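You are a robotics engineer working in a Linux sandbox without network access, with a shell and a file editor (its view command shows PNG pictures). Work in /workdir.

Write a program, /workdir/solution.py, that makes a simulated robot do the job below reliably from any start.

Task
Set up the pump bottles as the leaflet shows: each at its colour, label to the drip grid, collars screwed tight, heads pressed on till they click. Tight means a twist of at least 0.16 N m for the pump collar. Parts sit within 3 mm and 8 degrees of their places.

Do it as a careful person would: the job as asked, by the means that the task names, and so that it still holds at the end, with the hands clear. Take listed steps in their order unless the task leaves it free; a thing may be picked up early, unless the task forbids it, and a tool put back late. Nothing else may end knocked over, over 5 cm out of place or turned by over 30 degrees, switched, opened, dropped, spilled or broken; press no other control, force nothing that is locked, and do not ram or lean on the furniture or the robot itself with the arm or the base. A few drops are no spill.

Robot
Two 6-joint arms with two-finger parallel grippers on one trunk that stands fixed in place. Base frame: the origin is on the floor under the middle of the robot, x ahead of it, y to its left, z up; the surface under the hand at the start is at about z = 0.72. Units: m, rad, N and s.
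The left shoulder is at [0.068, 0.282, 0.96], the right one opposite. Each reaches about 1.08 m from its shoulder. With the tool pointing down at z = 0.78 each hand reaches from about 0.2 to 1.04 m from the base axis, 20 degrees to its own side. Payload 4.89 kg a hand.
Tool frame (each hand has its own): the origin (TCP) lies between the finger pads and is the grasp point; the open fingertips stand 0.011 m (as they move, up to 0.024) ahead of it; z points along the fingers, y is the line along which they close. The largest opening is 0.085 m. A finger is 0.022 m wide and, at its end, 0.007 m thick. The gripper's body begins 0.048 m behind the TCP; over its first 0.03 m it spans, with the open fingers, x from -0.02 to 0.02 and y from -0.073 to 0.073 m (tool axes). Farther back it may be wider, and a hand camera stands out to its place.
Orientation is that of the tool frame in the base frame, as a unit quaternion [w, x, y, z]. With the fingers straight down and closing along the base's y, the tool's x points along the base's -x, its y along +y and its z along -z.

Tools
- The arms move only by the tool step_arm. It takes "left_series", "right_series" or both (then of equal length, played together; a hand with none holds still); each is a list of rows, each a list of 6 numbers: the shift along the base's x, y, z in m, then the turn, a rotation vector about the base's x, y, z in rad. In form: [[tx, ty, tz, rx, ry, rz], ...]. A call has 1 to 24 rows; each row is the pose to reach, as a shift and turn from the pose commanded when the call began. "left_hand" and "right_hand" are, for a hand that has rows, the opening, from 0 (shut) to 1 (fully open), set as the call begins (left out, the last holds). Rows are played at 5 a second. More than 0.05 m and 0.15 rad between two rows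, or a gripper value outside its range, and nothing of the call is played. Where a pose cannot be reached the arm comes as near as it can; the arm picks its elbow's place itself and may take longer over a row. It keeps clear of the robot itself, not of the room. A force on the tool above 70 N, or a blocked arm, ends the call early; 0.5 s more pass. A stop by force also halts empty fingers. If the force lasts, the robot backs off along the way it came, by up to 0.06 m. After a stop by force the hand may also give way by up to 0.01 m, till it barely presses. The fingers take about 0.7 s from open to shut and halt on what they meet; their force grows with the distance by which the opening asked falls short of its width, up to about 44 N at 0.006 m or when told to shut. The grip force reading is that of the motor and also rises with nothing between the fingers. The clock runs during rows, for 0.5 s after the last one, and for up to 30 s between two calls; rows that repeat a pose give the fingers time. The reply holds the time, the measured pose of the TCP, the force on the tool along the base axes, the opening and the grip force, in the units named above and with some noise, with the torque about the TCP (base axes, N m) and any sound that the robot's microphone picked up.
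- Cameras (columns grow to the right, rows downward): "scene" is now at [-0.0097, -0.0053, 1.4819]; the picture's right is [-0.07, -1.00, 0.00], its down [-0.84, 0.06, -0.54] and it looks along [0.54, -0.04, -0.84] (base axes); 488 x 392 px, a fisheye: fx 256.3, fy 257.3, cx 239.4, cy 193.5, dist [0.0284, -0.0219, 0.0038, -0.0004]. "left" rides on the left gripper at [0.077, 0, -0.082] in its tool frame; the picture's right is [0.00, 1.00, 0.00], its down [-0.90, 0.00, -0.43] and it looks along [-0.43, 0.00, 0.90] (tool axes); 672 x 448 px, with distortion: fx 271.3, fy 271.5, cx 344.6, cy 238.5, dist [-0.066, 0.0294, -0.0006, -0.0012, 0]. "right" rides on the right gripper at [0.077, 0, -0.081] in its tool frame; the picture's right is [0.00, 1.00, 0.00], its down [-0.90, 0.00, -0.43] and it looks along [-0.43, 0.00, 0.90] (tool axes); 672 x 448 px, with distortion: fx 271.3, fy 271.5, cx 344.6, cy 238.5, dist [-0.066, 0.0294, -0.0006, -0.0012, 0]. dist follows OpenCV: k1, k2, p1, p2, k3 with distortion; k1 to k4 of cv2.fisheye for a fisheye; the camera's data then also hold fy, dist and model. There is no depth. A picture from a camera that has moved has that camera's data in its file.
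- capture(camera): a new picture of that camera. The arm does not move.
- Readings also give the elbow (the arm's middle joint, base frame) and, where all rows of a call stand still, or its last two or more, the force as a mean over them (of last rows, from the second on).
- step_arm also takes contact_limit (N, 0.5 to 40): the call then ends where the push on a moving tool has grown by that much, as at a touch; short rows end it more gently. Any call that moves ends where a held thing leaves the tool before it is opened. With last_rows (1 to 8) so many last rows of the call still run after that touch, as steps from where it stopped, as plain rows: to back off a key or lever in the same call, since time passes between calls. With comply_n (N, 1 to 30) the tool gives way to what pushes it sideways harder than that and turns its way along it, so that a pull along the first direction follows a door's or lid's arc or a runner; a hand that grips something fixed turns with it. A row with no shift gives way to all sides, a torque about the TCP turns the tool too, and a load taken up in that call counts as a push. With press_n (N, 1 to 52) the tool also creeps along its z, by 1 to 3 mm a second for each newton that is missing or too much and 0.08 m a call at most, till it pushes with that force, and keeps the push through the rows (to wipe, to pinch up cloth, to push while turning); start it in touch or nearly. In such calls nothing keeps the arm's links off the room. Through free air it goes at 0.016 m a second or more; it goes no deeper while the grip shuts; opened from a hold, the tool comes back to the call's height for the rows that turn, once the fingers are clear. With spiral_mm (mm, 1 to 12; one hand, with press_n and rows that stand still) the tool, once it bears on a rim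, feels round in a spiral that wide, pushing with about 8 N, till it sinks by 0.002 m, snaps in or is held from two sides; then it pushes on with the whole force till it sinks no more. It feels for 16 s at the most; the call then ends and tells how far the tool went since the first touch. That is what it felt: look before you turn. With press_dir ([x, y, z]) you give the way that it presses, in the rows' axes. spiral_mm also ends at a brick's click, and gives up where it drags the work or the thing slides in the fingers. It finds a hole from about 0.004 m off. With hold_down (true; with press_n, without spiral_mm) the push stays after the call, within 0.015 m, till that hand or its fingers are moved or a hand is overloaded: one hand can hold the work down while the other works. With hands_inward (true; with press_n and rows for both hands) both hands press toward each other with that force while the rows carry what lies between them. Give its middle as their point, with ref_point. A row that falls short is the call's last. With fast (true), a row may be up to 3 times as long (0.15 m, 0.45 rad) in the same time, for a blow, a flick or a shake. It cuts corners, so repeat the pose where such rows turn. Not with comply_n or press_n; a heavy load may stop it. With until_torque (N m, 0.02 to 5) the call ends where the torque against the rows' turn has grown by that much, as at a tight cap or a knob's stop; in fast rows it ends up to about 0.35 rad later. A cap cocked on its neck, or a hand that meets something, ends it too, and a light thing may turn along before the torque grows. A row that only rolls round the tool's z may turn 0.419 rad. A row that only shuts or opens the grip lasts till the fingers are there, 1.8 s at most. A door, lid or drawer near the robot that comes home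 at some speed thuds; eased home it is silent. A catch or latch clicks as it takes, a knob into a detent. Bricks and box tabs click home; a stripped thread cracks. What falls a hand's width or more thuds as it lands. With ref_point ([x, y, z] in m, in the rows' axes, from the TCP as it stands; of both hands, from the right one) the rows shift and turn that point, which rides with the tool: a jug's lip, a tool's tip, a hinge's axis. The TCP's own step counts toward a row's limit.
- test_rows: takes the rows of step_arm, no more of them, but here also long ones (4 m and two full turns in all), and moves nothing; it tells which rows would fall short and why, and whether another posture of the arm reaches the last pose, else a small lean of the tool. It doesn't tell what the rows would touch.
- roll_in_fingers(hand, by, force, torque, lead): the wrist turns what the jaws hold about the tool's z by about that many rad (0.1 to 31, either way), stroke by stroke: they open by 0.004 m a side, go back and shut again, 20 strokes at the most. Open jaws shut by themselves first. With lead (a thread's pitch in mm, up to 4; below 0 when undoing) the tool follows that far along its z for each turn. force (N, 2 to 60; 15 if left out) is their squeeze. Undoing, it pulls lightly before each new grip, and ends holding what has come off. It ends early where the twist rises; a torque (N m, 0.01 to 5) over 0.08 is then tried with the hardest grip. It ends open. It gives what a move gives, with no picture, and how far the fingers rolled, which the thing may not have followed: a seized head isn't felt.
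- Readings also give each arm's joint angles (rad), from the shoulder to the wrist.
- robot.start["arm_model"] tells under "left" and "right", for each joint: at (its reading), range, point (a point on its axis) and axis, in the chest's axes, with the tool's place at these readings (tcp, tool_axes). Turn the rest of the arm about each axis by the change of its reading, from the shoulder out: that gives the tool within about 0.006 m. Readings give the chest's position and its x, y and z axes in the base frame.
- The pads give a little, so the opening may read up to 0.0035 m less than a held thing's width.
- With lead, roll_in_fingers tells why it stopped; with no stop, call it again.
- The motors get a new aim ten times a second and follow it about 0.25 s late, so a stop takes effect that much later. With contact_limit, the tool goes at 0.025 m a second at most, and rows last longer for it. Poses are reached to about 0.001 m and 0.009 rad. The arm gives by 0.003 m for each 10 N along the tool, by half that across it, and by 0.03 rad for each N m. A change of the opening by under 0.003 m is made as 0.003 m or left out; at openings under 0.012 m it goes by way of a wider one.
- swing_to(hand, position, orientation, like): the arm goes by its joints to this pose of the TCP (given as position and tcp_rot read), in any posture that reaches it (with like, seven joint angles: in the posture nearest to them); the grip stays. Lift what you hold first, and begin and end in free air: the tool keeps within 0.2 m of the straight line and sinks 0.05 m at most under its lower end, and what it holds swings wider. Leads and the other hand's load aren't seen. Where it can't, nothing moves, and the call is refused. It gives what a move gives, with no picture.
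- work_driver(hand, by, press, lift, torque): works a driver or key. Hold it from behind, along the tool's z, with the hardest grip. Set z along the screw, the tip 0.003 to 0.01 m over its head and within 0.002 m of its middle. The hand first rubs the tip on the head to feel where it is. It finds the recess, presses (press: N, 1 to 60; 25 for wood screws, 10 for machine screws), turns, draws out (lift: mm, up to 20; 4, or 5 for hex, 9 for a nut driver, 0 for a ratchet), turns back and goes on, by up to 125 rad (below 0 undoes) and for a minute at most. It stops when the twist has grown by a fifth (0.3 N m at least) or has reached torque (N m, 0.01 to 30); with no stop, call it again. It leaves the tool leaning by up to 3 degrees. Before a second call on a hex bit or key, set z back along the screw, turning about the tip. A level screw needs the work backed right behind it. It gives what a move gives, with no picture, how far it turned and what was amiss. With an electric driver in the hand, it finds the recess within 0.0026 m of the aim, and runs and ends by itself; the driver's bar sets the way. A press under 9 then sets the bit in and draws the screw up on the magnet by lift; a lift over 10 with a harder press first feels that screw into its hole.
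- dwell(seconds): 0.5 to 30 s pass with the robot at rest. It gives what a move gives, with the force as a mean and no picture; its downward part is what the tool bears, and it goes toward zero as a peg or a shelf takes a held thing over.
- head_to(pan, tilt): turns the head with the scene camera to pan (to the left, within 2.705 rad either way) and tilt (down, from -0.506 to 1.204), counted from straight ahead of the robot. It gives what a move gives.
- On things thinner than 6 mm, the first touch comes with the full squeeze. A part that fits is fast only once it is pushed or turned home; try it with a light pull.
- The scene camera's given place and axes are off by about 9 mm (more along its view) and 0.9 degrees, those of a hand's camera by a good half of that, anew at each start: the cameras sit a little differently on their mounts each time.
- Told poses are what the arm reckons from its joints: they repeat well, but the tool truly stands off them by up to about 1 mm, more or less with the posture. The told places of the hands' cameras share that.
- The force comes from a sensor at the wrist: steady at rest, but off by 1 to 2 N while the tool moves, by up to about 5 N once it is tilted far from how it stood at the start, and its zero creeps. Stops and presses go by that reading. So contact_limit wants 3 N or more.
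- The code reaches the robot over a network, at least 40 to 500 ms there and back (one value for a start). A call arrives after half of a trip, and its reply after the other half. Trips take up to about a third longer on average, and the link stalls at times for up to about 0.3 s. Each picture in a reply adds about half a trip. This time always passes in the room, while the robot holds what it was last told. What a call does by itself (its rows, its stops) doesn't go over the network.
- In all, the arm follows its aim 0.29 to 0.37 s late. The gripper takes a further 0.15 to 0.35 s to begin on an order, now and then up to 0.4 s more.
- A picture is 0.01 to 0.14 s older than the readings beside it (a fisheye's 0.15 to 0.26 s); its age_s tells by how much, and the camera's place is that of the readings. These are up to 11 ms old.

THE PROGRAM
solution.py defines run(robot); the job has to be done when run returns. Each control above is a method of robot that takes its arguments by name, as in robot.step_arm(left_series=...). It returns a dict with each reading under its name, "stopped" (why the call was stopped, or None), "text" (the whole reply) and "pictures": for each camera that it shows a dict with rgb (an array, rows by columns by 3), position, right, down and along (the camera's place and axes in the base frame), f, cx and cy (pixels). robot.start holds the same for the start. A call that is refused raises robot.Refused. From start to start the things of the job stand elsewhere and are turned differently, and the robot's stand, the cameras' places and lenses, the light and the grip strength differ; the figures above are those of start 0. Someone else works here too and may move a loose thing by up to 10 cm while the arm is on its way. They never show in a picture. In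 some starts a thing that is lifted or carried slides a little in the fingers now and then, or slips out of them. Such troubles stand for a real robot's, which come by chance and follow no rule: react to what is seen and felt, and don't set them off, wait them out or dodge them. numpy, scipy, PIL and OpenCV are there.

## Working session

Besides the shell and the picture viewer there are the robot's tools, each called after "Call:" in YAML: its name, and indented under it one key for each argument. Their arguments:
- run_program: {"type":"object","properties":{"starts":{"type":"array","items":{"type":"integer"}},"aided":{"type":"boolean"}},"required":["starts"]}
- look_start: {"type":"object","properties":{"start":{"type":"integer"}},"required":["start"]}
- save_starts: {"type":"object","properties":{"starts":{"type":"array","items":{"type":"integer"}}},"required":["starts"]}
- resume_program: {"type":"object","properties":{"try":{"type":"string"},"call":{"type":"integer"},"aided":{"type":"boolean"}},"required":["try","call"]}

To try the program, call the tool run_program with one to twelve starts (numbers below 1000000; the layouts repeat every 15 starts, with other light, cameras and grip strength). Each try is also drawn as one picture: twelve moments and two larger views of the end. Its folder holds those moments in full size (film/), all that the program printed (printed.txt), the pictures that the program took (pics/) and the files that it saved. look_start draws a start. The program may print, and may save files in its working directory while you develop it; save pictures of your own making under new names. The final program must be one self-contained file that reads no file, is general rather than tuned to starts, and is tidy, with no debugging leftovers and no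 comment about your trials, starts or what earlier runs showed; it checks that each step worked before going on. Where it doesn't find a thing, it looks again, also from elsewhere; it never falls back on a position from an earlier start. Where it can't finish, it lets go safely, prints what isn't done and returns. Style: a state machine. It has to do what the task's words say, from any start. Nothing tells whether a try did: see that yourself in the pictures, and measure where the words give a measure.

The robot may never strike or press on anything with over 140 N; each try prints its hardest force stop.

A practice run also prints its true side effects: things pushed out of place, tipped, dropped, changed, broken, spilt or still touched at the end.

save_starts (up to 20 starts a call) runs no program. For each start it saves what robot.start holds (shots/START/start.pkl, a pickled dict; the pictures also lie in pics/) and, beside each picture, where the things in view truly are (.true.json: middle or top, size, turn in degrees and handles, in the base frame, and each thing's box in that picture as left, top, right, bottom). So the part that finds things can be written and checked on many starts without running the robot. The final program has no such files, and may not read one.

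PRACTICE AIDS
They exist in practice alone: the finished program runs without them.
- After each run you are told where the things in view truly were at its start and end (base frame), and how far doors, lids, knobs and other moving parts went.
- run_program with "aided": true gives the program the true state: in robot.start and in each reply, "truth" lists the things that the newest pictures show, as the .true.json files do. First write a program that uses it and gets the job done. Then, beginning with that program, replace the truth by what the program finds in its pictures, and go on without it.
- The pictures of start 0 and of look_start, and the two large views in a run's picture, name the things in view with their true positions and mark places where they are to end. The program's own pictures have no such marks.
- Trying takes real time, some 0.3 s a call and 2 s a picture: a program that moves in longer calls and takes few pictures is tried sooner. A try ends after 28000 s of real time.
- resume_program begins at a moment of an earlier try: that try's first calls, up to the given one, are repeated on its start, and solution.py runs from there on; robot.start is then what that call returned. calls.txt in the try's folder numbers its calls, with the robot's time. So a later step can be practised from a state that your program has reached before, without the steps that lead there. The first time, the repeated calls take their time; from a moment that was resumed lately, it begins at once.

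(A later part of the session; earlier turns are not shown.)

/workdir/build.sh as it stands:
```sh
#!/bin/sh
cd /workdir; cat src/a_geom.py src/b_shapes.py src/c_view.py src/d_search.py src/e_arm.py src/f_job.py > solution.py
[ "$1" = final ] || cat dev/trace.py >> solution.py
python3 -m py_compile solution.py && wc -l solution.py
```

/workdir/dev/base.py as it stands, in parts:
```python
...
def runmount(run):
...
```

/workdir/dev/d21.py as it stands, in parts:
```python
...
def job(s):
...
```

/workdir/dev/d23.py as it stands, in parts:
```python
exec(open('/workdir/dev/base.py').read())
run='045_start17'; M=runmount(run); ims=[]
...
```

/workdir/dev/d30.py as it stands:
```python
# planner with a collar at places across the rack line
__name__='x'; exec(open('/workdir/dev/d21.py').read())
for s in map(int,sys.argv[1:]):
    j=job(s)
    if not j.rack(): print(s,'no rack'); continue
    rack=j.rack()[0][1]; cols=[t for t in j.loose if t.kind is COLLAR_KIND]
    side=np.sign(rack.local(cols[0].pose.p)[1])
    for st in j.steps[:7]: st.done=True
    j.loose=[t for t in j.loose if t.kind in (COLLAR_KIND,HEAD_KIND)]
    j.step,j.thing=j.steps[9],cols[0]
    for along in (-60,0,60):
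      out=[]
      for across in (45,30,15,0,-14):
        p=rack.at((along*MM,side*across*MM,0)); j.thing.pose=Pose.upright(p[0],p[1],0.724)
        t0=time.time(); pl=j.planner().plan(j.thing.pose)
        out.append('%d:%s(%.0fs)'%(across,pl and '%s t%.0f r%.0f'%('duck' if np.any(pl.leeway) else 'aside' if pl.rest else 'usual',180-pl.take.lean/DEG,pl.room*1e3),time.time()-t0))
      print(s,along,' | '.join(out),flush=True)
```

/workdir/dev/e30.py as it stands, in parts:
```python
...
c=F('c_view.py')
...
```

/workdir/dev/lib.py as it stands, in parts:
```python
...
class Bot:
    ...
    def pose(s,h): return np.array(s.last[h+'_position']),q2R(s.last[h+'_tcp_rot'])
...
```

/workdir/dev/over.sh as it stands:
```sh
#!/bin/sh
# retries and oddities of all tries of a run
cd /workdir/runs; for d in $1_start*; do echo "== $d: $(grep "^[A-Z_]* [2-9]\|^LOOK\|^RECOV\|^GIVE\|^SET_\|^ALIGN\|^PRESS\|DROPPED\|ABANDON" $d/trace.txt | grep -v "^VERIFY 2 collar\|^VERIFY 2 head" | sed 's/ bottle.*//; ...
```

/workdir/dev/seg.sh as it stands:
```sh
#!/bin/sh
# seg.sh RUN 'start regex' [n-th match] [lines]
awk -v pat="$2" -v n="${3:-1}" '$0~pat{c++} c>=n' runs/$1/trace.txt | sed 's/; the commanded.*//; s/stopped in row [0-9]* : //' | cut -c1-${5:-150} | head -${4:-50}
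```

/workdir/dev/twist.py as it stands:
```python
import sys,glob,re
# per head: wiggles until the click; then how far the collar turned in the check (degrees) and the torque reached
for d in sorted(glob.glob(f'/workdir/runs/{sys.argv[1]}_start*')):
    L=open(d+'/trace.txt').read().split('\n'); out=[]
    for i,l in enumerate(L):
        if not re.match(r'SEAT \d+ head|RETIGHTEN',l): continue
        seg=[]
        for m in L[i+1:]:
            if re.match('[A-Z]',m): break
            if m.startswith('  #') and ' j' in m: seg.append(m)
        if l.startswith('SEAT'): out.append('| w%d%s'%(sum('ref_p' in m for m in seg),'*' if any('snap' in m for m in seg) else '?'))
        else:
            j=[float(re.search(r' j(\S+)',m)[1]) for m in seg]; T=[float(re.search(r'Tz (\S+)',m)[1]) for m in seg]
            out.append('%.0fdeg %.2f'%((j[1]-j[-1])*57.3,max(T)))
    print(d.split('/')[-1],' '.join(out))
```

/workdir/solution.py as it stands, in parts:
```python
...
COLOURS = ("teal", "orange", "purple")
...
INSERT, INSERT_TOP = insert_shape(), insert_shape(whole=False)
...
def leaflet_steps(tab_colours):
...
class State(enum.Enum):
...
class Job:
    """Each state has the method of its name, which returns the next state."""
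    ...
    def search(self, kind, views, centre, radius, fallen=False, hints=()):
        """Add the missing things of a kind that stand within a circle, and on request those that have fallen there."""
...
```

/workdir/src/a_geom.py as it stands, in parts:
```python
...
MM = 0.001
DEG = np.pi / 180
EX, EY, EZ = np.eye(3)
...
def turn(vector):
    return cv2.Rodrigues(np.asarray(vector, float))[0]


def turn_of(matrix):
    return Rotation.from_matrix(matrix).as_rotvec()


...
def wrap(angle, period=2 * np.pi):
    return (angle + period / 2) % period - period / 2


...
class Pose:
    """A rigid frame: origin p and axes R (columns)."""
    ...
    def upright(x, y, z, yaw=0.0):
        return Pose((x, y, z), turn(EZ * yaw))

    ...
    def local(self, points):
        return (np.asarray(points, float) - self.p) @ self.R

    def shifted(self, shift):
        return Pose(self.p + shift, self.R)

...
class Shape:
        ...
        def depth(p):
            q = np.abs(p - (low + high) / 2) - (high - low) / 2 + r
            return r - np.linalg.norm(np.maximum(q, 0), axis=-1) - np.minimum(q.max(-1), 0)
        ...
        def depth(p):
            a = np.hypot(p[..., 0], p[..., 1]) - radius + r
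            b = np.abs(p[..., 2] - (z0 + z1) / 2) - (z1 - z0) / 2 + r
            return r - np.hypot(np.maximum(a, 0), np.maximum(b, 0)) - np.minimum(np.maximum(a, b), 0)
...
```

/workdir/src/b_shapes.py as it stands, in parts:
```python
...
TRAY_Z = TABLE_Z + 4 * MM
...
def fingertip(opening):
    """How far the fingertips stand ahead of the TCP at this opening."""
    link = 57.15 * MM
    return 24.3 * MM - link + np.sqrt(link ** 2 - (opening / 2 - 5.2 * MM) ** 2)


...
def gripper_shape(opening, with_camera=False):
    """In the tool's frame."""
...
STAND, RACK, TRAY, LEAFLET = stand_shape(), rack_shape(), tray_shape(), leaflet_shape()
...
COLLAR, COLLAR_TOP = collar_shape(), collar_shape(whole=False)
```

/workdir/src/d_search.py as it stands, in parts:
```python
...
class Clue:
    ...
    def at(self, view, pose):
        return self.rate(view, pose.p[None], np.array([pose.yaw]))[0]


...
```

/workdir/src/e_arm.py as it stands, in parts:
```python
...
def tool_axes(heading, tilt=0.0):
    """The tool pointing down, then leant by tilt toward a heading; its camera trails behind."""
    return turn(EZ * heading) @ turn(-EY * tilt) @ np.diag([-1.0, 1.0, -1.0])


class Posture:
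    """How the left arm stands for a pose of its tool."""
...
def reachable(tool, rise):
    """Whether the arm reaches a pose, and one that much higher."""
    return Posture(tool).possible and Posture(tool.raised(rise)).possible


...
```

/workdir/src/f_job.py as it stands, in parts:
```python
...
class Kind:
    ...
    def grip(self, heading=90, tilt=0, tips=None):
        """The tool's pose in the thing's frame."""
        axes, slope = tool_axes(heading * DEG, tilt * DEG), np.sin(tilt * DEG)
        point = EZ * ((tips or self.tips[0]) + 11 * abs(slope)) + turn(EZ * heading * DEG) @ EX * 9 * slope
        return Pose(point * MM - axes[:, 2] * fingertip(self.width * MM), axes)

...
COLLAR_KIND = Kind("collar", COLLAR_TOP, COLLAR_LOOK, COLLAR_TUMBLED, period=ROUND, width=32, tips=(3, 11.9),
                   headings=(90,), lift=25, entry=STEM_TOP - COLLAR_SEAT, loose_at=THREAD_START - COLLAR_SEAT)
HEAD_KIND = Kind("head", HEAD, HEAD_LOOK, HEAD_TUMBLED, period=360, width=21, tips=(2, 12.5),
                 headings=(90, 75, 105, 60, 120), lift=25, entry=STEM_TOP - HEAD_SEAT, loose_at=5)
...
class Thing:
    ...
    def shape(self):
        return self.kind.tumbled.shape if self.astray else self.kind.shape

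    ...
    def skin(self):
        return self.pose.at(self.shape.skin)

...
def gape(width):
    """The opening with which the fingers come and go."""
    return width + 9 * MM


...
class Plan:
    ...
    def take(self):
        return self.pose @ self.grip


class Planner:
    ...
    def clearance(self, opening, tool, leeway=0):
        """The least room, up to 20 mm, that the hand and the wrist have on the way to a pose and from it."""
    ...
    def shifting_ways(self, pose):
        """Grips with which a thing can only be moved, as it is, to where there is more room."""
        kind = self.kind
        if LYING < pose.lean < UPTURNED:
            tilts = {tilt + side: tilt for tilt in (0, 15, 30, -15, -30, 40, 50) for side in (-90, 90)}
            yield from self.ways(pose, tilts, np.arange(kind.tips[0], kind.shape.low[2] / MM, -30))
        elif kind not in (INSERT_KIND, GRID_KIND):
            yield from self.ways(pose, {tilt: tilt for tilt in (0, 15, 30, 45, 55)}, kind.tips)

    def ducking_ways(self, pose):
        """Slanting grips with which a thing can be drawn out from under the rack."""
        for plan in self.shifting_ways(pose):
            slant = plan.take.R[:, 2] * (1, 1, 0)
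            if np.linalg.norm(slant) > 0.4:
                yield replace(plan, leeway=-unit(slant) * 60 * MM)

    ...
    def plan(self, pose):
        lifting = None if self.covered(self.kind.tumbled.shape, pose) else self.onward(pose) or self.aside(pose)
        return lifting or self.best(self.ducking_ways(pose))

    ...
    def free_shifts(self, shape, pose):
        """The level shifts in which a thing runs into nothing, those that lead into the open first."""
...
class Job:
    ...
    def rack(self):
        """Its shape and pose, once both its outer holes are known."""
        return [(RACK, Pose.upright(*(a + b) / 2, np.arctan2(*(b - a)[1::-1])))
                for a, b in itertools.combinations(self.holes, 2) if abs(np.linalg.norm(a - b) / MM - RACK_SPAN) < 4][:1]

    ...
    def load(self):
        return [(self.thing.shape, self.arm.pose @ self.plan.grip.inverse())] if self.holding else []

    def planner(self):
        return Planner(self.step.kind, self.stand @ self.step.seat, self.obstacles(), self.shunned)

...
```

```bash
cd /workdir && cat > dev/d31.py <<'EOF'
__name__='x'; exec(open('/workdir/dev/d21.py').read())
j=job(0); rack=j.rack()[0][1]; cols=[t for t in j.loose if t.kind is COLLAR_KIND]
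side=np.sign(rack.local(cols[0].pose.p)[1])
for st in j.steps[:7]: st.done=True
j.loose=[t for t in j.loose if t.kind in (COLLAR_KIND,HEAD_KIND)]
j.step,j.thing=j.steps[9],cols[0]
p=rack.at((0,side*-14*MM,0)); j.thing.pose=Pose.upright(p[0],p[1],0.724); P=j.planner()
print(rack.yaw/DEG)
for pl in P.ducking_ways(j.thing.pose):
    T=pl.take; po=Posture(T); h=np.arctan2(T.R[1,2],T.R[0,2])/DEG
    if abs(wrap((h+45)*DEG))<0.6:
        g=gripper_shape(0.041,True)
        d=g.depth(T.local(P.points)); k=d.argmax()
        print('h%.0f t%.0f'%(h,180-T.lean/DEG),(pl.grip.at(EZ*fingertip(0.032))*1e3).round(),'w%.1f'%(pl.width*1e3),reachable(T,0.025),'clear %.1f'%(P.clearance(gape(pl.width),T,pl.leeway)*1e3),'worst',(T.local(P.points[k])*1e3).round(),'%.1f'%(d[k]*1e3),'joint',(cdist(P.points,po.joints).min()*1e3).round(), 'low %.0f'%((T.at(g.skin[g.skin[:,2]<-0.015])[:,2].min()-TRAY_Z)*1e3))
EOF
python3 dev/d31.py
```

```text
-134.3772443127937
h-75 t30 [ 1. -4.  9.] w32.0 True clear -18.6 worst [ -0.  48. -59.] 18.6 joint 100.0 low 37
h-75 t30 [ 1. -4. 17.] w32.0 True clear -18.9 worst [  0.  48. -58.] 18.9 joint 108.0 low 46
h-75 t45 [ 2. -6. 11.] w32.0 True clear -11.4 worst [ -8.  38. -66.] 11.4 joint 100.0 low 4
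h-75 t45 [ 2. -6. 20.] w32.0 True clear -17.6 worst [ -1.  38. -60.] 17.6 joint 106.0 low 13
h-75 t55 [ 2. -7. 12.] w32.0 True clear -17.8 worst [  8.  60. -64.] 9.5 joint 83.0 low -18
h-75 t55 [ 2. -7. 21.] w32.0 True clear -10.7 worst [ -8.  42. -67.] 10.7 joint 92.0 low -9
h-60 t30 [ 2. -4.  9.] w32.0 True clear -18.9 worst [  0.  39. -59.] 18.9 joint 105.0 low 37
h-60 t30 [ 2. -4. 17.] w32.0 True clear -18.5 worst [  0.  51. -58.] 18.5 joint 113.0 low 46
h-60 t45 [ 3. -6. 11.] w32.0 True clear -10.0 worst [ -9.  60. -65.] 10.0 joint 111.0 low 4
h-60 t45 [ 3. -6. 20.] w32.0 True clear -15.0 worst [ -4.  52. -57.] 15.0 joint 116.0 low 13
h-60 t55 [ 4. -6. 12.] w32.0 True clear -17.8 worst [ 61. -17. -72.] 7.0 joint 78.0 low -18
h-60 t55 [ 4. -6. 21.] w32.0 True clear -8.9 worst [-15.  64. -58.] 4.5 joint 86.0 low -9
h-45 t30 [ 3. -3.  9.] w32.0 True clear -15.6 worst [ -3.  51. -57.] 15.6 joint 107.0 low 37
h-45 t30 [ 3. -3. 17.] w32.0 True clear -18.0 worst [ -1.  51. -53.] 18.0 joint 114.0 low 46
h-45 t45 [ 5. -5. 11.] w32.0 True clear 1.3 worst [-21.  67. -53.] -2.0 joint 115.0 low 4
h-45 t45 [ 5. -5. 20.] w32.0 True clear -4.3 worst [-15.  63. -47.] 4.3 joint 120.0 low 13
h-45 t55 [ 5. -5. 12.] w32.0 True clear -17.8 worst [ 61.   2. -73.] 7.9 joint 76.0 low -18
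h-45 t55 [ 5. -5. 21.] w32.0 True clear -8.9 worst [ 69.   2. -68.] 2.8 joint 85.0 low -9
h-30 t30 [ 4. -2.  9.] w32.0 True clear -18.8 worst [  0. -44. -59.] 18.8 joint 105.0 low 37
h-30 t30 [ 4. -2. 17.] w32.0 True clear -18.9 worst [ -0. -40. -58.] 18.9 joint 113.0 low 46
h-30 t45 [ 6. -3. 11.] w32.0 True clear -8.9 worst [-10. -61. -64.] 8.9 joint 112.0 low 4
h-30 t45 [ 6. -3. 20.] w32.0 True clear -14.2 worst [ -5. -53. -57.] 14.2 joint 117.0 low 13
h-30 t55 [ 6. -4. 12.] w32.0 True clear -17.8 worst [ 57.  22. -67.] 2.1 joint 75.0 low -18
h-30 t55 [ 6. -4. 21.] w32.0 True clear -8.9 worst [-15. -65. -57.] 3.7 joint 84.0 low -9
h-15 t30 [ 4. -1.  9.] w32.0 True clear -18.8 worst [ -0. -43. -59.] 18.8 joint 101.0 low 37
h-15 t30 [ 4. -1. 17.] w32.0 True clear -18.8 worst [  0. -43. -58.] 18.8 joint 109.0 low 46
h-15 t45 [ 6. -2. 11.] w32.0 True clear -11.3 worst [ -8. -48. -66.] 11.3 joint 101.0 low 4
h-15 t45 [ 6. -2. 20.] w32.0 True clear -17.6 worst [ -1. -48. -60.] 17.6 joint 107.0 low 13
h-15 t55 [ 7. -2. 12.] w32.0 True clear -23.7 worst [ 73.   1. -89.] 23.7 joint 76.0 low -18
h-15 t55 [ 7. -2. 21.] w32.0 True clear -19.0 worst [ 81.  -2. -86.] 19.0 joint 85.0 low -9
```

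```bash
cd /workdir && sed -i 's/for tilt in (0, 15, 30, 45, 55)}, kind.tips)/for tilt in (0, 15, 30, 40, -30, -45, -55, -62)}, kind.tips)/' src/f_job.py && python3 dev/d30.py 0 1 2 3 && python3 - <<'EOF'
import pickle
s=pickle.load(open('/workdir/shots/0/start.pkl','rb'))
print([(j['range']) for j in s['arm_model']['left']['joints']] if 'joints' in s['arm_model']['left'] else s['arm_model']['left'])
EOF
```

```text
0 -60 45:usual t5 r11(0s) | 30:duck t30 r5(5s) | 15:None(4s) | 0:duck t30 r1(4s) | -14:None(4s)
0 0 45:usual t5 r10(0s) | 30:duck t30 r11(1s) | 15:duck t30 r9(1s) | 0:duck t40 r7(3s) | -14:None(3s)
0 60 45:usual t5 r11(0s) | 30:duck t55 r9(4s) | 15:duck t55 r0(4s) | 0:duck t30 r1(3s) | -14:None(3s)
1 -60 45:usual t5 r11(0s) | 30:duck t30 r5(6s) | 15:None(6s) | 0:None(5s) | -14:None(5s)
1 0 45:usual t5 r11(0s) | 30:duck t30 r12(1s) | 15:duck t30 r10(1s) | 0:duck t40 r7(3s) | -14:None(4s)
1 60 45:usual t5 r11(0s) | 30:duck t55 r9(4s) | 15:None(3s) | 0:duck t30 r1(3s) | -14:None(3s)
2 -60 45:usual t30 r1(9s) | 30:duck t62 r1(5s) | 15:None(5s) | 0:None(4s) | -14:None(4s)
2 0 45:usual t40 r4(6s) | 30:duck t55 r5(4s) | 15:duck t40 r7(3s) | 0:duck t40 r2(3s) | -14:None(3s)
2 60 45:usual t5 r10(0s) | 30:duck t55 r11(4s) | 15:None(3s) | 0:None(3s) | -14:duck t62 r1(3s)
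3 -60 45:usual t10 r12(1s) | 30:duck t30 r4(6s) | 15:None(6s) | 0:None(5s) | -14:None(5s)
3 0 45:usual t10 r12(1s) | 30:duck t30 r17(1s) | 15:duck t40 r10(2s) | 0:duck t55 r7(4s) | -14:None(3s)
3 60 45:usual t10 r12(1s) | 30:duck t40 r6(4s) | 15:duck t62 r2(4s) | 0:None(3s) | -14:None(3s)
{'at': [-0.05655, 0.19094, 0.00017, 1.78896, 1.98008, 1.57045, -0.05637], 'range': [[-2.96706, 2.96706], [-1.65806, 1.95477], [0.0, 0.0], [0.03491, 2.86234], [-1.15192, 4.76475], [-2.96706, 2.96706], [-3.05433, 3.05433]], 'point': [[0.06, 0.42, 0.0], [0.0678, 0.2822, 0.0], [0.0678, 0.2822, 0.0], [0.1409, 0.4176, 0.4173], [0.5, 0.4379, 0.2613], [0.5072, 0.3111, 0.2613], [0.607, 0.3168, 0.1613]], 'axis': [[0.0, 0.0, -1.0], [-0.0566, 0.9984, 0.0], [0.0, 0.0, 0.0], [-0.0566, 0.9984, 0.0], [0.0566, -0.9984, 0.0], [0.9984, 0.0566, 0.0001], [-0.0001, 0.0003, 1.0]], 'slides': [False, False, False, False, False, False, False], 'tcp': [0.607, 0.3167, 0.0193], 'tool_axes': [[-1.0, -0.0002, -0.0001], [-0.0002, 1.0, -0.0003], [0.0001, -0.0003, -1.0]]}
```

```bash
cd /workdir && cat > dev/d32.py <<'EOF'
# Monte Carlo: collars moved toward the rack
__name__='x'; exec(open('/workdir/dev/d21.py').read())
rng=np.random.default_rng(int(sys.argv[1]))
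def drag(P,shape,pose):
    skin=pose.at(shape.skin); touch=np.r_[pose.at(shape.middle)[:2],skin[:,2].max()]
    for tilt,shift,aside in itertools.product((30,38,45,-50,-60),P.free_shifts(shape,pose)[:16],(0,15,-15,30,-30)):
        axes=tool_axes(np.arctan2(shift[1],shift[0])+(aside+180*(tilt>0))*DEG,tilt*DEG)
        start=Pose(touch+EZ*3*MM,axes)@Pose((-11*MM*np.sign(tilt),0,-fingertip(0)))
        if reachable(start,0.04) and reachable(start.shifted(shift),0.1) and P.clearance(0,start,shift)>2*MM: return tilt,np.linalg.norm(shift)
n=0;tot=0
while n<int(sys.argv[2]):
    s=rng.integers(15); j=job(s)
    if not j.rack(): continue
    rack=j.rack()[0][1]; cols=[t for t in j.loose if t.kind is COLLAR_KIND]
    if len(cols)<3: continue
    side=np.sign(rack.local(cols[0].pose.p)[1])
    for st in j.steps[:7]: st.done=True
    gone=list(rng.permutation(3)); c=cols[gone[0]]; gone=[cols[k] for k in gone[1:1+rng.integers(3)]]
    j.loose=[t for t in j.loose if t.kind in (COLLAR_KIND,HEAD_KIND) and t not in gone]
    j.step,j.thing=j.steps[9],c; P=j.planner(); p0=c.pose
    while True:
        c.pose=p0.shifted(turn(EZ*rng.uniform(0,6.283))@EX*rng.uniform(0.03,0.1))
        if not any((np.abs(t.local(c.pose.p))<TRAY.high)[:2].all() for t in P.trays) or COLLAR.depth(c.pose.local(P.points)).max()>-2*MM: continue
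        tot+=1; l=rack.local(c.pose.p)*1e3
        if l[1]*side<45: break
    n+=1; t0=time.time(); pl=P.plan(c.pose); t1=time.time(); d=drag(P,COLLAR,c.pose)
    print(s,'along %.0f across %.0f'%(l[0],l[1]*side),pl and '%s t%.0f r%.0f'%('duck' if np.any(pl.leeway) else 'aside' if pl.rest else 'usual',180-pl.take.lean/DEG,pl.room*1e3),'%.0fs'%(t1-t0),'drag',d,'%.0fs'%(time.time()-t1),flush=True)
print('share',n/tot)
EOF
(python3 dev/d32.py 1 20 > /tmp/a.txt & python3 dev/d32.py 2 20 > /tmp/b.txt; wait); cat /tmp/a.txt /tmp/b.txt | sort -k5 -n
```

```text
0 along 66 across -5 duck t55 r1 3s drag None 3s
14 along 15 across -5 duck t40 r2 3s drag None 2s
14 along -40 across -3 None 3s drag None 2s
share 0.21505376344086022
share 0.2702702702702703
7 along 62 across 1 None 2s drag None 2s
7 along -21 across 4 duck t40 r2 3s drag None 3s
8 along 31 across 4 duck t40 r3 3s drag None 3s
5 along -5 across 7 duck t40 r10 1s drag (45, np.float64(0.07)) 2s
0 along -18 across 10 duck t40 r8 3s drag (45, np.float64(0.045000000000000005)) 2s
12 along 18 across 12 duck t40 r9 2s drag (45, np.float64(0.06999999999999999)) 2s
12 along -60 across 14 None 4s drag (38, np.float64(0.07)) 1s
9 along 27 across 15 duck t40 r9 2s drag (38, np.float64(0.07)) 1s
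2 along 25 across 19 duck t30 r10 1s drag (38, np.float64(0.04499999999999999)) 1s
11 along 17 across 20 duck t30 r8 2s drag (38, np.float64(0.06999999999999999)) 1s
5 along -45 across 20 duck t55 r10 5s drag (38, np.float64(0.07)) 1s
9 along -58 across 20 None 5s drag (38, np.float64(0.045000000000000005)) 2s
9 along 45 across 24 duck t30 r8 2s drag (30, np.float64(0.045000000000000005)) 0s
12 along -43 across 25 duck t30 r10 1s drag (30, np.float64(0.045)) 0s
13 along 0 across 26 duck t30 r16 1s drag (30, np.float64(0.025)) 0s
12 along -7 across 27 duck t30 r12 1s drag (30, np.float64(0.025)) 0s
12 along 67 across 27 duck t55 r9 3s drag (30, np.float64(0.045000000000000005)) 0s
11 along 39 across 28 duck t30 r13 1s drag (30, np.float64(0.06999999999999999)) 0s
12 along -32 across 28 duck t30 r17 1s drag (30, np.float64(0.06999999999999999)) 0s
0 along -20 across 30 duck t30 r18 1s drag (30, np.float64(0.045000000000000005)) 0s
1 along 2 across 30 duck t30 r18 1s drag (30, np.float64(0.045000000000000005)) 0s
13 along -17 across 30 duck t30 r18 1s drag (30, np.float64(0.045000000000000005)) 0s
6 along -68 across 33 duck t30 r7 4s drag (30, np.float64(0.045)) 0s
4 along -54 across 36 duck t30 r12 1s drag (30, np.float64(0.045000000000000005)) 0s
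4 along -39 across 37 duck t30 r11 2s drag (30, np.float64(0.06999999999999999)) 0s
10 along -88 across 38 usual t10 r10 6s drag (30, np.float64(0.025)) 1s
14 along -55 across 38 usual t10 r7 3s drag (30, np.float64(0.045000000000000005)) 0s
3 along -72 across 39 usual t10 r8 3s drag (30, np.float64(0.025)) 0s
3 along 9 across 39 usual t10 r8 2s drag (30, np.float64(0.045000000000000005)) 0s
0 along -98 across 40 usual t0 r11 6s drag (30, np.float64(0.07)) 0s
5 along -29 across 41 usual t10 r10 1s drag (30, np.float64(0.045000000000000005)) 0s
7 along -88 across 41 usual t10 r12 6s drag (30, np.float64(0.045)) 0s
9 along 12 across 42 usual t10 r12 1s drag (30, np.float64(0.025)) 0s
5 along 52 across 43 usual t10 r12 1s drag (30, np.float64(0.04499999999999999)) 0s
5 along 59 across 43 usual t10 r12 0s drag (30, np.float64(0.04499999999999999)) 0s
13 along 6 across 45 usual t5 r11 0s drag (30, np.float64(0.045)) 0s
2 along -1 across 45 usual t35 r3 6s drag (30, np.float64(0.045)) 0s
```

```bash
cd /workdir && ./build.sh && dev/over.sh 046 && python3 dev/twist.py 046 | tail -15
```

```text
2088 solution.py
== 046_start41: 
== 046_start42: 
== 046_start43: SEAT 2 collar tight on orange;
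== 046_start44: SEAT 2 collar tight on teal;
== 046_start45: APPROACH 2 collar tight on teal;APPROACH 3 collar tight on teal;APPROACH 4 collar tight on teal;GRASP 2 collar tight on teal;SET_DOWN 1 collar tight on teal;CHOOSE 2 collar tight on teal;APPROACH 5 collar tight on teal;GRASP 3 collar tight on teal;CARRY 2 collar tight on teal;CHOOSE 2 collar tight on purple;APPROACH 2 collar tight on purple;LOOK_AROUND 1 collar tight on purple;CHOOSE 3 collar tigh
== 046_start46: APPROACH 2 drip grid;APPROACH 3 drip grid;GRASP 2 drip grid;RECOVER 1 drip grid;LOOK_AROUND 1 drip grid;CHOOSE 2 drip grid;APPROACH 4 drip grid;GRASP 3 drip grid;
== 046_start47: SEAT 2 drip grid;APPROACH 2 head clicked onto teal;APPROACH 3 head clicked onto teal;GRASP 2 head clicked onto teal;
== 046_start48: 
== 046_start49: 
== 046_start50: SEAT 2 drip grid;
== 046_start51: APPROACH 2 head clicked onto purple;APPROACH 3 head clicked onto purple;GRASP 2 head clicked onto purple;
== 046_start52: APPROACH 2 head clicked onto purple;APPROACH 3 head clicked onto purple;GRASP 2 head clicked onto purple;
046_start41 | w2* 3deg 0.29 | w1* 17deg 0.34 | w3* 3deg 0.31
046_start42 | w1* 2deg 0.32 | w1* 5deg 0.33 | w2* 10deg 0.33
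046_start43 | w2* 3deg 0.33 | w3* 4deg 0.35 | w1* 5deg 0.37
046_start44 | w2* 3deg 0.29 | w2* 5deg 0.32 | w2* 2deg 0.32
046_start45 
046_start46 | w1* 3deg 0.35 | w2* 6deg 0.33 | w1* 5deg 0.34
046_start47 | w1* 3deg 0.31 | w3* 6deg 0.30 | w2* 11deg 0.27
046_start48 | w2* 12deg 0.33 | w2* 18deg 0.33 | w2* 3deg 0.30
046_start49 | w2* 6deg 0.31 | w3* 4deg 0.31 | w3* 7deg 0.32
046_start50 | w2* 2deg 0.31 | w1* 3deg 0.29 | w1* 3deg 0.29
046_start51 | w2* 3deg 0.32 | w2* 3deg 0.31 | w2* 3deg 0.33
046_start52 | w3* 18deg 0.31 | w2* 3deg 0.35 | w3* 3deg 0.35
```

Call:
run_program:
  starts: [45]

```text
start 45: the program ran to its end; ended at 931 s after 446 calls; force stops 0; side effects: none; picture: runs/047_start45/film.png
truly, at the start (base frame, m): bamboo bottle stand middle [0.717, 0.121, 0.74], turned -105.0 degrees; teal bottle middle [1.03, 0.301, 0.781], turned -129.0 degrees; pump insert middle [0.604, -0.129, 0.786], turned -134.0 degrees; orange bottle middle [0.984, 0.244, 0.781], turned -129.0 degrees; pump insert middle [0.559, -0.175, 0.786], turned -134.0 degrees; purple bottle middle [1.075, 0.358, 0.781], turned -129.0 degrees; pump insert middle [0.514, -0.222, 0.786], turned -134.0 degrees; drip grid middle [0.936, 0.376, 0.731], turned -129.0 degrees; pump collar middle [0.542, -0.064, 0.732], turned -134.0 degrees; pump head middle [0.485, -0.008, 0.733], turned -134.0 degrees; pump collar middle [0.509, -0.116, 0.732], turned 106.0 degrees; pump head middle [0.437, -0.057, 0.733], turned -134.0 degrees; pump collar middle [0.447, -0.161, 0.732], turned -134.0 degrees; pump head middle [0.39, -0.106, 0.733], turned -134.0 degrees; pump parts tray middle [0.498, -0.116, 0.766], turned -134.0 degrees; pump bottle leaflet middle [0.92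, -0.138, 0.853], turned -135.0 degrees
truly, at the end (base frame, m): bamboo bottle stand middle [0.717, 0.121, 0.74], turned -105.0 degrees; teal bottle middle [0.768, 0.184, 0.789], turned -107.0 degrees; pump insert middle [0.768, 0.184, 0.819], turned -121.0 degrees; orange bottle middle [0.748, 0.112, 0.789], turned -107.0 degrees; pump insert middle [0.748, 0.112, 0.819], turned -106.0 degrees; purple bottle middle [0.728, 0.04, 0.789], turned -107.0 degrees; pump insert middle [0.728, 0.039, 0.819], turned -106.0 degrees; drip grid middle [0.675, 0.132, 0.739], turned -105.0 degrees; pump collar middle [0.768, 0.184, 0.842], turned -129.0 degrees; pump head middle [0.758, 0.188, 0.877], turned -108.0 degrees; pump collar middle [0.728, 0.04, 0.842], turned 127.0 degrees; pump head middle [0.739, 0.115, 0.877], turned -108.0 degrees; pump collar middle [0.748, 0.112, 0.842], turned -115.0 degrees; pump head middle [0.718, 0.042, 0.877], turned -108.0 degrees; pump bottle leaflet middle [0.92, -0.138, 0.853], turned -135.0 degrees; pump parts tray middle [0.498, -0.116, 0.766], turned -134.0 degrees
The pump bottles are set up.
```

```bash
cd /workdir && dev/over.sh 047; dev/seg.sh 046_start45 'APPROACH 1 collar tight on the teal' 1 90 190; echo; grep -n "plan\|find COLLAR" runs/047_start45/trace.txt | tail -22 | cut -c1-200
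```

```text
== 047_start45: 
APPROACH 1 collar tight on the teal bottle
    plan 0.2s [542.1 -64.4 723.8] y0.0 l0.0 heading -30 tilt -0 stretch 0.571 roll 0.07 cost 0.1 w 32.0
  #147 t329 r10 o=41  [541.6 -63.9 924.7] j0.07 F [1.0, -0.2, 0.2] Tz -0.01 o40.8 
  #148 look
    find COLLAR_TOP 0.1s [542.3 -64.4 723.8] y-120.0 l0.0 n96 s0.91
GRASP 1 collar tight on the teal bottle
  #149 t336 r21  conta=5 [542.3 -64.8 780.2] j0.07 F [0.5, -0.7, 0.1] Tz 0.02 o40.8 
  #150 look
    fit COLLAR_TOP d [ 0.2 -0.2  0. ] [0. 0. 0.] n 96 s 0.02
    fit COLLAR_TOP d [ 0.  -0.  -0.2] [0. 0. 0.] n 192 s 0.46
  #151 t338 r4   [542.1 -64.7 820.3] j0.07 F [1.1, -1.1, 0.0] Tz -0.01 o41.2 
APPROACH 2 collar tight on the teal bottle
    plan 0.2s [542.3 -64.4 723.8] y-120.0 l0.0 heading -30 tilt -0 stretch 0.571 roll 0.07 cost 0.1 w 32.0
  #152 t341 r7 o=41  [542.2 -64.9 924.8] j0.07 F [0.8, -0.4, -0.4] Tz -0.02 o40.8 
  #153 look
    find COLLAR_TOP 0.1s [ 570.4 -149.   724. ] y0.0 l0.0 n96 s1.00
APPROACH 3 collar tight on the teal bottle
    plan 6.7s [ 570.4 -149.   724. ] y-120.0 l0.0 None
SWEEP 1 collar tight on the teal bottle
    sweep 25.7s [ 570.4 -149.   724. ] y-120.0 l0.0 None
MAKE_ROOM 1 collar tight on the teal bottle
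    layby 0.3s [522.6 -91.9 723.8] y15.0 l0.0 heading -30 tilt -0 stretch 0.578 roll 0.12
APPROACH 4 collar tight on the teal bottle
    layby 0.3s [522.6 -91.9 723.8] y15.0 l0.0 heading -30 tilt -0 stretch 0.578 roll 0.12
  #154 t373 r7 o=41  [ 509.3 -116.4  925.2] j-0.10 F [0.5, -1.0, 0.0] Tz 0.00 o40.8 
  #155 look
    find COLLAR_TOP 0.1s [ 509.6 -116.5  723.8] y-0.0 l0.0 n96 s0.93
GRASP 2 collar tight on the teal bottle
  #156 t380 r21  conta=5 [ 510.  -117.1  779.9] j-0.10 F [1.0, -0.3, 0.5] Tz -0.01 o40.8 
  #157 look
    fit COLLAR_TOP d [0.3 0.  0. ] [ 0.  0. -0.] n 96 s 0.97
    fit COLLAR_TOP d [0.1 0.2 0.4] [0. 0. 0.] n 192 s 0.95
  #158 t383 r10  conta=5 [ 509.6 -116.4  750.4] j-0.11 F [0.3, -0.6, 0.3] Tz -0.02 o40.8 
  #159 t384 r1 o=0  [ 509.6 -116.4  750.5] j-0.11 F [0.5, -0.5, 0.7] Tz -0.02 o32.4 
  #160 t385 r2   [ 509.7 -116.4  775.6] j-0.11 F [1.1, -0.4, -0.1] Tz -0.01 o32.4 
CARRY 1 collar tight on the teal bottle
SET_DOWN 1 collar tight on the teal bottle
    layby 0.3s [522.6 -91.9 723.8] y15.0 l0.0 heading -30 tilt -0 stretch 0.578 roll 0.12
  #161 t388 r10   [522.1 -91.9 928.4] j0.12 F [0.8, -0.6, 0.4] Tz -0.01 o32.4 
  #162 look
    load COLLAR_TOP d [-0.2  0.4  0. ] [ 0.   0.1 -0. ] n 90 firm 0.84 best 0.87
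  #163 t390 r6   [522.1 -91.5 770. ] j0.12 F [1.0, -0.5, 0.7] Tz -0.01 o32.4 
  #164 t394 r15  conta=4 [522.4 -91.9 750.5] j0.12 F [0.9, -0.6, 0.6] Tz 0.00 o32.4 touch
  #165 t395 r1 o=41  [522.5 -91.9 750.6] j0.12 F [0.9, -0.6, 0.9] Tz 0.01 o41.2 
  #166 t397 r7   [522.1 -91.7 790.2] j0.12 F [0.4, -1.0, 0.3] Tz -0.02 o41.2 
CHOOSE 2 collar tight on the teal bottle
APPROACH 5 collar tight on the teal bottle
    plan 0.2s [522.6 -91.9 723.8] y15.0 l0.0 heading -30 tilt -0 stretch 0.578 roll 0.12 cost 0.1 w 32.0
  #167 t400 r8 o=41  [522.1 -91.5 925.2] j0.12 F [0.4, -0.1, 1.2] Tz -0.02 o41.2 
  #168 look
    find COLLAR_TOP 0.1s [522.7 -91.5 723.8] y-120.0 l0.0 n96 s0.91
GRASP 3 collar tight on the teal bottle
  #169 t407 r21  conta=5 [522.5 -91.9 779.4] j0.12 F [0.5, -0.5, 0.3] Tz -0.01 o41.2 
  #170 look
    fit COLLAR_TOP d [ 0.7 -0.1 -0.4] [0. 0. 0.] n 96 s 0.96
    fit COLLAR_TOP d [0.1 0.1 0.5] [0. 0. 0.] n 192 s 0.92
  #171 t410 r10  conta=5 [522.8 -91.8 750.6] j0.12 F [1.0, -0.7, 0.1] Tz -0.01 o41.2 
  #172 t411 r1 o=0  [522.8 -91.8 750.8] j0.12 F [1.1, -0.4, 1.0] Tz -0.02 o32.4 
  #173 t412 r2   [522.6 -91.4 775.5] j0.12 F [1.0, -0.6, 0.3] Tz -0.02 o32.4 
CARRY 2 collar tight on the teal bottle
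  #174 t416 r17   [768.  184.4 928.2] j-0.13 F [1.3, -0.6, 0.1] Tz -0.03 o32.4 
  #175 look
    load COLLAR_TOP d [0.4 0.4 0.8] [ 0.   1.  -0.1] n 90 firm 0.59 best 0.91
    fit STAND+7 d [ 0.2 -0.1 -0.4] [0.  0.  0.1] n 1294 s 0.72
    find STAND+7 1.4s [717.4 119.9 719.1] y-105.2 l0.0 n1293 s0.73
SEAT 1 collar tight on the teal bottle
  #176 t420 r4  conta=8 [767.9 183.3 913.2] j-0.13 F [0.9, -0.8, 0.9] Tz -0.02 o32.4 
  #177 look
    load COLLAR_TOP d [0.  0.  0.1] [-0.   0.1 -0. ] n 90 firm 0.91 best 0.91
    fit STAND+7 d [-0.2  0.4  0.2] [ 0.  0. -0.] n 1262 s 0.76
    find STAND+7 1.3s [717.2 120.3 719.4] y-105.3 l0.0 n1261 s0.75
    fit BOTTLE+1 d [-0.4 -0.5  0. ] [ 0.   0.  -1.3] n 182 s 0.85
  #178 t423 r4   [766.8 182.8 906.3] j-0.13 F [1.0, -0.2, 1.0] Tz 0.01 o32.4 
  #179 t425 r8  conta=4 [766.9 182.9 875.6] j-0.13 F [0.9, -0.7, 1.2] Tz -0.03 o32.4 
  #180 t428 r20  conta=4 [766.9 182.9 870.2] j-0.13 F [0.3, 0.0, 2.0] Tz -0.01 o32.4 touch
  #181 t429 r1 o=41  [766.9 182.9 870.2] j-0.13 F [0.4, -0.3, 0.8] Tz 0.00 o41.2 
VERIFY 1 collar tight on the teal bottle
  #182 t430 r3   [766.6 183.7 909.6] j-0.13 F [1.0, -0.9, 0.5] Tz -0.01 o41.2 
  #183 t432 r5 o=85  [767.9 183.8 924.8] j-0.13 F [0.9, -0.6, 0.4] Tz -0.03 o85.2 
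  #184 look
    fit STAND+7 d [ 0.2 -0.1 -0. ] [ 0.   0.  -0.1] n 1308 s 0.73
    find STAND+7 1.3s [717.4 120.2 719.3] y-105.3 l0.0 n1308 s0.73
    fit BOTTLE+1 d [ 0.  -0.1  0. ] [ 0.  0. -0.] n 146 s 0.86
    exam COLLAR_TOP d [0.  0.  9.8] [-0.   0.1  0. ] n 64 s 0.67
TIGHTEN 1 collar tight on the teal bottle
  #185 t435 r1 o=42  [768.8 184.6 920.2] j-0.13 F [1.1, -0.9, 0.8] Tz 0.00 o42.0 
  #186 t439 r13  conta=5 [768.6 184.5 869.9] j-0.13 F [1.3, -0.5, 0.2] Tz 0.00 o42.0 
  #187 t441 r9   [768.6 184.4 870.5] j2.60 F [0.6, -0.5, 0.8] Tz -0.01 o42.0 
  #188 t442 r3   [768.7 184.4 870.5] j2.60 F [0.8, -0.8, 0.7] Tz -0.01 o42.0 
  #189 t444 r1 o=30  [767.8 183.7 870.7] j2.60 F [1.1, -0.5, 2.9] Tz -0.02 o32.4 

50:    find COLLAR_TOP 1.2s [ 509.5 -116.4  723.9] y-0.0 l0.0 n276 s1.00 | [ 447.2 -161.8  723.9] y-0.0 l0.0 n279 s0.98 | [542.1 -64.4 724. ] y0.0 l0.0 n208 s0.99
54:    plan 0.1s [936.6 375.1 723.6] y51.1 l0.0 heading 51 tilt -0 stretch 0.768 roll 0.79 cost 0.8 w 36.0
87:    plan 0.1s [984.2 243.4 723.8] y-129.1 l0.0 heading 1 tilt 20 stretch 0.755 roll 0.06 cost 0.1 w 24.0
121:    plan 0.0s [1029.6  300.1  723.8] y-128.8 l0.0 heading 1 tilt 20 stretch 0.790 roll 0.01 cost 0.0 w 24.0
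155:    plan 0.0s [1075.5  356.8  723.5] y-128.5 l0.0 heading 1 tilt 30 stretch 0.794 roll -0.04 cost 1.0 w 24.0
190:    plan 0.1s [ 604.6 -129.6  813. ] y0.0 l0.0 heading -30 tilt -0 stretch 0.673 roll 0.09 cost 0.1 w 14.0
227:    plan 0.1s [ 559.3 -176.4  812.9] y0.0 l0.0 heading -45 tilt -0 stretch 0.678 roll -0.08 cost 0.1 w 14.0
265:    plan 0.1s [ 513.7 -222.6  812.9] y0.0 l0.0 heading -45 tilt -0 stretch 0.686 roll -0.00 cost 0.0 w 14.0
302:    plan 0.2s [542.1 -64.4 724. ] y0.0 l0.0 heading -30 tilt -0 stretch 0.571 roll 0.07 cost 0.1 w 32.0
305:    find COLLAR_TOP 0.0s [542.2 -64.6 724. ] y-120.0 l0.0 n96 s0.93
388:    plan 0.2s [ 447.2 -161.8  723.9] y-0.0 l0.0 heading -45 tilt -0 stretch 0.587 roll 0.01 cost 0.0 w 32.0
391:    find COLLAR_TOP 0.0s [ 446.9 -162.   723.9] y-135.0 l0.0 n96 s0.97
475:    plan 0.2s [ 509.5 -116.4  723.9] y-0.0 l0.0 heading -45 tilt -0 stretch 0.588 roll -0.10 cost 0.1 w 32.0
478:    find COLLAR_TOP 0.0s [ 509.4 -116.5  723.9] y-135.0 l0.0 n96 s0.93
560:    plan 0.1s [491.8 -15.7 723.9] y-134.0 l0.0 heading -44 tilt -0 stretch 0.500 roll -0.20 cost 0.2 w 21.0
619:    plan 0.1s [444.4 -64.4 723.9] y-134.1 l0.0 heading -44 tilt -0 stretch 0.505 roll -0.09 cost 0.1 w 21.0
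683:    plan 0.1s [ 396.9 -113.   723.9] y-134.1 l0.0 heading -44 tilt -0 stretch 0.517 roll 0.02 cost 0.0 w 21.0
```

```bash
cd /workdir && grep -n "def runmount" -A8 dev/base.py; sed -n 150,158p runs/046_start45/calls.txt | cut -c1-150; python3 - <<'EOF'
exec(open('/workdir/dev/base.py').read())
m=runmount('046_start45'); print(repr(m.p),repr(turn_of(m.R)))
EOF
grep -n "find INSERT" runs/046_start45/trace.txt | head -1; grep "^APPROACH 1.*bottle at\|^APPROACH 1 insert" runs/046_start45/trace.txt
```

```text
40:def runmount(run):
41-    f=f'/tmp/mount_{run}.pkl'
42-    if not os.path.exists(f):
43-        L=open(glob.glob(f'/workdir/runs/{run}*')[0]+'/trace.txt').read().split('TAKE_STOCK')[0]
44-        V=[mkview(runpic(run,c)) for c in re.findall(r'#(\d+) look',L)][-10:]
45-        m=re.search(r'find STAND\+0 \S+ \[ *(\S+) +(\S+) +\S+ *\] y(\S+)',L)
46-        fit=calibrate_mount(V,Pose.upright(float(m[1])*MM,float(m[2])*MM,TABLE_Z,float(m[3])*DEG))
47-        pickle.dump((V[0].mount.p,V[0].mount.R),open(f,'wb'))
48-    return Pose(*pickle.load(open(f,'rb')))
150 336.6 s capture
151 338.2 s step_arm
152 340.6 s step_arm
153 340.7 s capture
154 372.8 s step_arm
155 372.9 s capture
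156 379.9 s step_arm
157 380.0 s capture
158 382.8 s step_arm
array([-0.00127265,  0.00310286,  0.00651453]) array([-0.00705356,  0.00441345, -0.00321367])
49:    find INSERT_TOP 1.8s [ 604.7 -129.9  812.8] y0.0 l0.0 n392 s0.86 | [ 513.8 -223.2  813. ] y0.0 l0.0 n305 s0.85 | [ 559.3 -176.5  812.9] y0.0 l0.0 n318 s0.82
APPROACH 1 orange bottle at its tab
APPROACH 1 teal bottle at its tab
APPROACH 1 purple bottle at its tab
APPROACH 1 insert in the teal bottle
APPROACH 1 insert in the orange bottle
APPROACH 1 insert in the purple bottle
```

```bash
cd /workdir && cat > dev/mkresume.py <<'EOF'
# mkresume.py RUN NDONE [last step]: solution.py goes on from a moment of RUN at which NDONE steps were done
exec(open('/workdir/dev/base.py').read())
run,n=sys.argv[1],int(sys.argv[2]); last=int(sys.argv[3]) if len(sys.argv)>3 else 13
m=runmount(run); T=open(f'/workdir/runs/{run}/trace.txt').read()
holes=[[float(x)/1e3 for x in h.split()] for h in re.findall(r'\[([^\]]*)\]',re.search(r'find INSERT_TOP.*',T)[0])]
os.system('/workdir/build.sh')
open('/workdir/solution.py','a').write(f'''

_park,_ch=Job.park,Job.choose
def _park2(s):
    s.arm.mount=Pose({m.p.tolist()},turn({turn_of(m.R).tolist()})); s.steps=leaflet_steps(COLOURS); s.holes=list(np.array({holes}))
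    for t in s.steps[:{n}]: t.done=t.fastened=True
    s.step=s.steps[{n}]
    return State.SURVEY
Job.park=_park2
Job.choose=lambda s: State.DONE if all(t.done for t in s.steps[:{last}]) else _ch(s)
''')
EOF
python3 dev/mkresume.py 046_start45 7 8
```

```text
2088 solution.py
```

Call:
resume_program:
  try: "046_start45"
  call: 153

```text
start 45: the program ran to its end; ended at 548 s after 101 calls; force stops 0; side effects: none; picture: runs/048_start45/film.png
truly, at the start (base frame, m): bamboo bottle stand middle [0.717, 0.121, 0.74], turned -105.0 degrees; teal bottle middle [1.03, 0.301, 0.781], turned -129.0 degrees; pump insert middle [0.604, -0.129, 0.786], turned -134.0 degrees; orange bottle middle [0.984, 0.244, 0.781], turned -129.0 degrees; pump insert middle [0.559, -0.175, 0.786], turned -134.0 degrees; purple bottle middle [1.075, 0.358, 0.781], turned -129.0 degrees; pump insert middle [0.514, -0.222, 0.786], turned -134.0 degrees; drip grid middle [0.936, 0.376, 0.731], turned -129.0 degrees; pump collar middle [0.542, -0.064, 0.732], turned -134.0 degrees; pump head middle [0.485, -0.008, 0.733], turned -134.0 degrees; pump collar middle [0.509, -0.116, 0.732], turned 106.0 degrees; pump head middle [0.437, -0.057, 0.733], turned -134.0 degrees; pump collar middle [0.447, -0.161, 0.732], turned -134.0 degrees; pump head middle [0.39, -0.106, 0.733], turned -134.0 degrees; pump parts tray middle [0.498, -0.116, 0.766], turned -134.0 degrees; pump bottle leaflet middle [0.92, -0.138, 0.853], turned -135.0 degrees
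truly, at the end (base frame, m): bamboo bottle stand middle [0.717, 0.121, 0.74], turned -105.0 degrees; teal bottle middle [0.767, 0.184, 0.789], turned -107.0 degrees; pump insert middle [0.767, 0.184, 0.819], turned -124.0 degrees; orange bottle middle [0.748, 0.112, 0.789], turned -106.0 degrees; pump insert middle [0.748, 0.112, 0.819], turned -105.0 degrees; purple bottle middle [0.728, 0.04, 0.789], turned -106.0 degrees; pump insert middle [0.728, 0.04, 0.819], turned -105.0 degrees; drip grid middle [0.676, 0.132, 0.739], turned -106.0 degrees; pump collar middle [0.57, -0.149, 0.732], turned -127.0 degrees; pump head middle [0.485, -0.008, 0.733], turned -134.0 degrees; pump collar middle [0.509, -0.116, 0.732], turned 106.0 degrees; pump head middle [0.437, -0.057, 0.733], turned -134.0 degrees; pump collar middle [0.767, 0.184, 0.842], turned -116.0 degrees; pump head middle [0.39, -0.106, 0.733], turned -134.0 degrees; empty bottle tray middle [0.983, 0.339, 0.728], turned -129.0 degrees; pump bottle leaflet middle [0.92, -0.138, 0.853], turned -135.0 degrees
Not done: collar tight on the orange bottle; collar tight on the purple bottle; head clicked onto the teal bottle; head clicked onto the orange bottle; head clicked onto the purple bottle
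```

```bash
cd /workdir && python3 dev/mkresume.py 046_start45 7 8 && cat >> solution.py <<'EOF'
_ch3=Job.choose
def _ch4(s):
    st=_ch3(s)
    if st is State.APPROACH and not hasattr(s,'first'): s.thing=s.first=max((t for t in s.loose if t.kind is COLLAR_KIND),key=lambda t:t.pose.p[0])
    elif st is State.APPROACH and s.first in s.loose: s.thing=s.first
    return st
Job.choose=_ch4
EOF
```

```text
2088 solution.py
```

Call:
resume_program:
  try: "046_start45"
  call: 153

```text
start 45: the program ran to its end; ended at 539 s after 85 calls; force stops 0; side effects: none; picture: runs/049_start45/film.png
truly, at the start (base frame, m): bamboo bottle stand middle [0.717, 0.121, 0.74], turned -105.0 degrees; teal bottle middle [1.03, 0.301, 0.781], turned -129.0 degrees; pump insert middle [0.604, -0.129, 0.786], turned -134.0 degrees; orange bottle middle [0.984, 0.244, 0.781], turned -129.0 degrees; pump insert middle [0.559, -0.175, 0.786], turned -134.0 degrees; purple bottle middle [1.075, 0.358, 0.781], turned -129.0 degrees; pump insert middle [0.514, -0.222, 0.786], turned -134.0 degrees; drip grid middle [0.936, 0.376, 0.731], turned -129.0 degrees; pump collar middle [0.542, -0.064, 0.732], turned -134.0 degrees; pump head middle [0.485, -0.008, 0.733], turned -134.0 degrees; pump collar middle [0.509, -0.116, 0.732], turned 106.0 degrees; pump head middle [0.437, -0.057, 0.733], turned -134.0 degrees; pump collar middle [0.447, -0.161, 0.732], turned -134.0 degrees; pump head middle [0.39, -0.106, 0.733], turned -134.0 degrees; pump parts tray middle [0.498, -0.116, 0.766], turned -134.0 degrees; pump bottle leaflet middle [0.92, -0.138, 0.853], turned -135.0 degrees
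truly, at the end (base frame, m): bamboo bottle stand middle [0.717, 0.121, 0.74], turned -105.0 degrees; teal bottle middle [0.767, 0.185, 0.789], turned -107.0 degrees; pump insert middle [0.768, 0.184, 0.819], turned -122.0 degrees; orange bottle middle [0.748, 0.112, 0.789], turned -106.0 degrees; pump insert middle [0.748, 0.112, 0.819], turned -105.0 degrees; purple bottle middle [0.728, 0.04, 0.789], turned -106.0 degrees; pump insert middle [0.728, 0.04, 0.819], turned -105.0 degrees; drip grid middle [0.675, 0.132, 0.739], turned -106.0 degrees; pump collar middle [0.767, 0.185, 0.842], turned -106.0 degrees; pump head middle [0.485, -0.008, 0.733], turned -134.0 degrees; pump collar middle [0.509, -0.116, 0.732], turned 106.0 degrees; pump head middle [0.437, -0.057, 0.733], turned -134.0 degrees; pump collar middle [0.447, -0.161, 0.732], turned -134.0 degrees; pump head middle [0.39, -0.106, 0.733], turned -134.0 degrees; empty bottle tray middle [0.983, 0.339, 0.728], turned -129.0 degrees; pump bottle leaflet middle [0.92, -0.138, 0.853], turned -135.0 degrees
Not done: collar tight on the orange bottle; collar tight on the purple bottle; head clicked onto the teal bottle; head clicked onto the orange bottle; head clicked onto the purple bottle
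```

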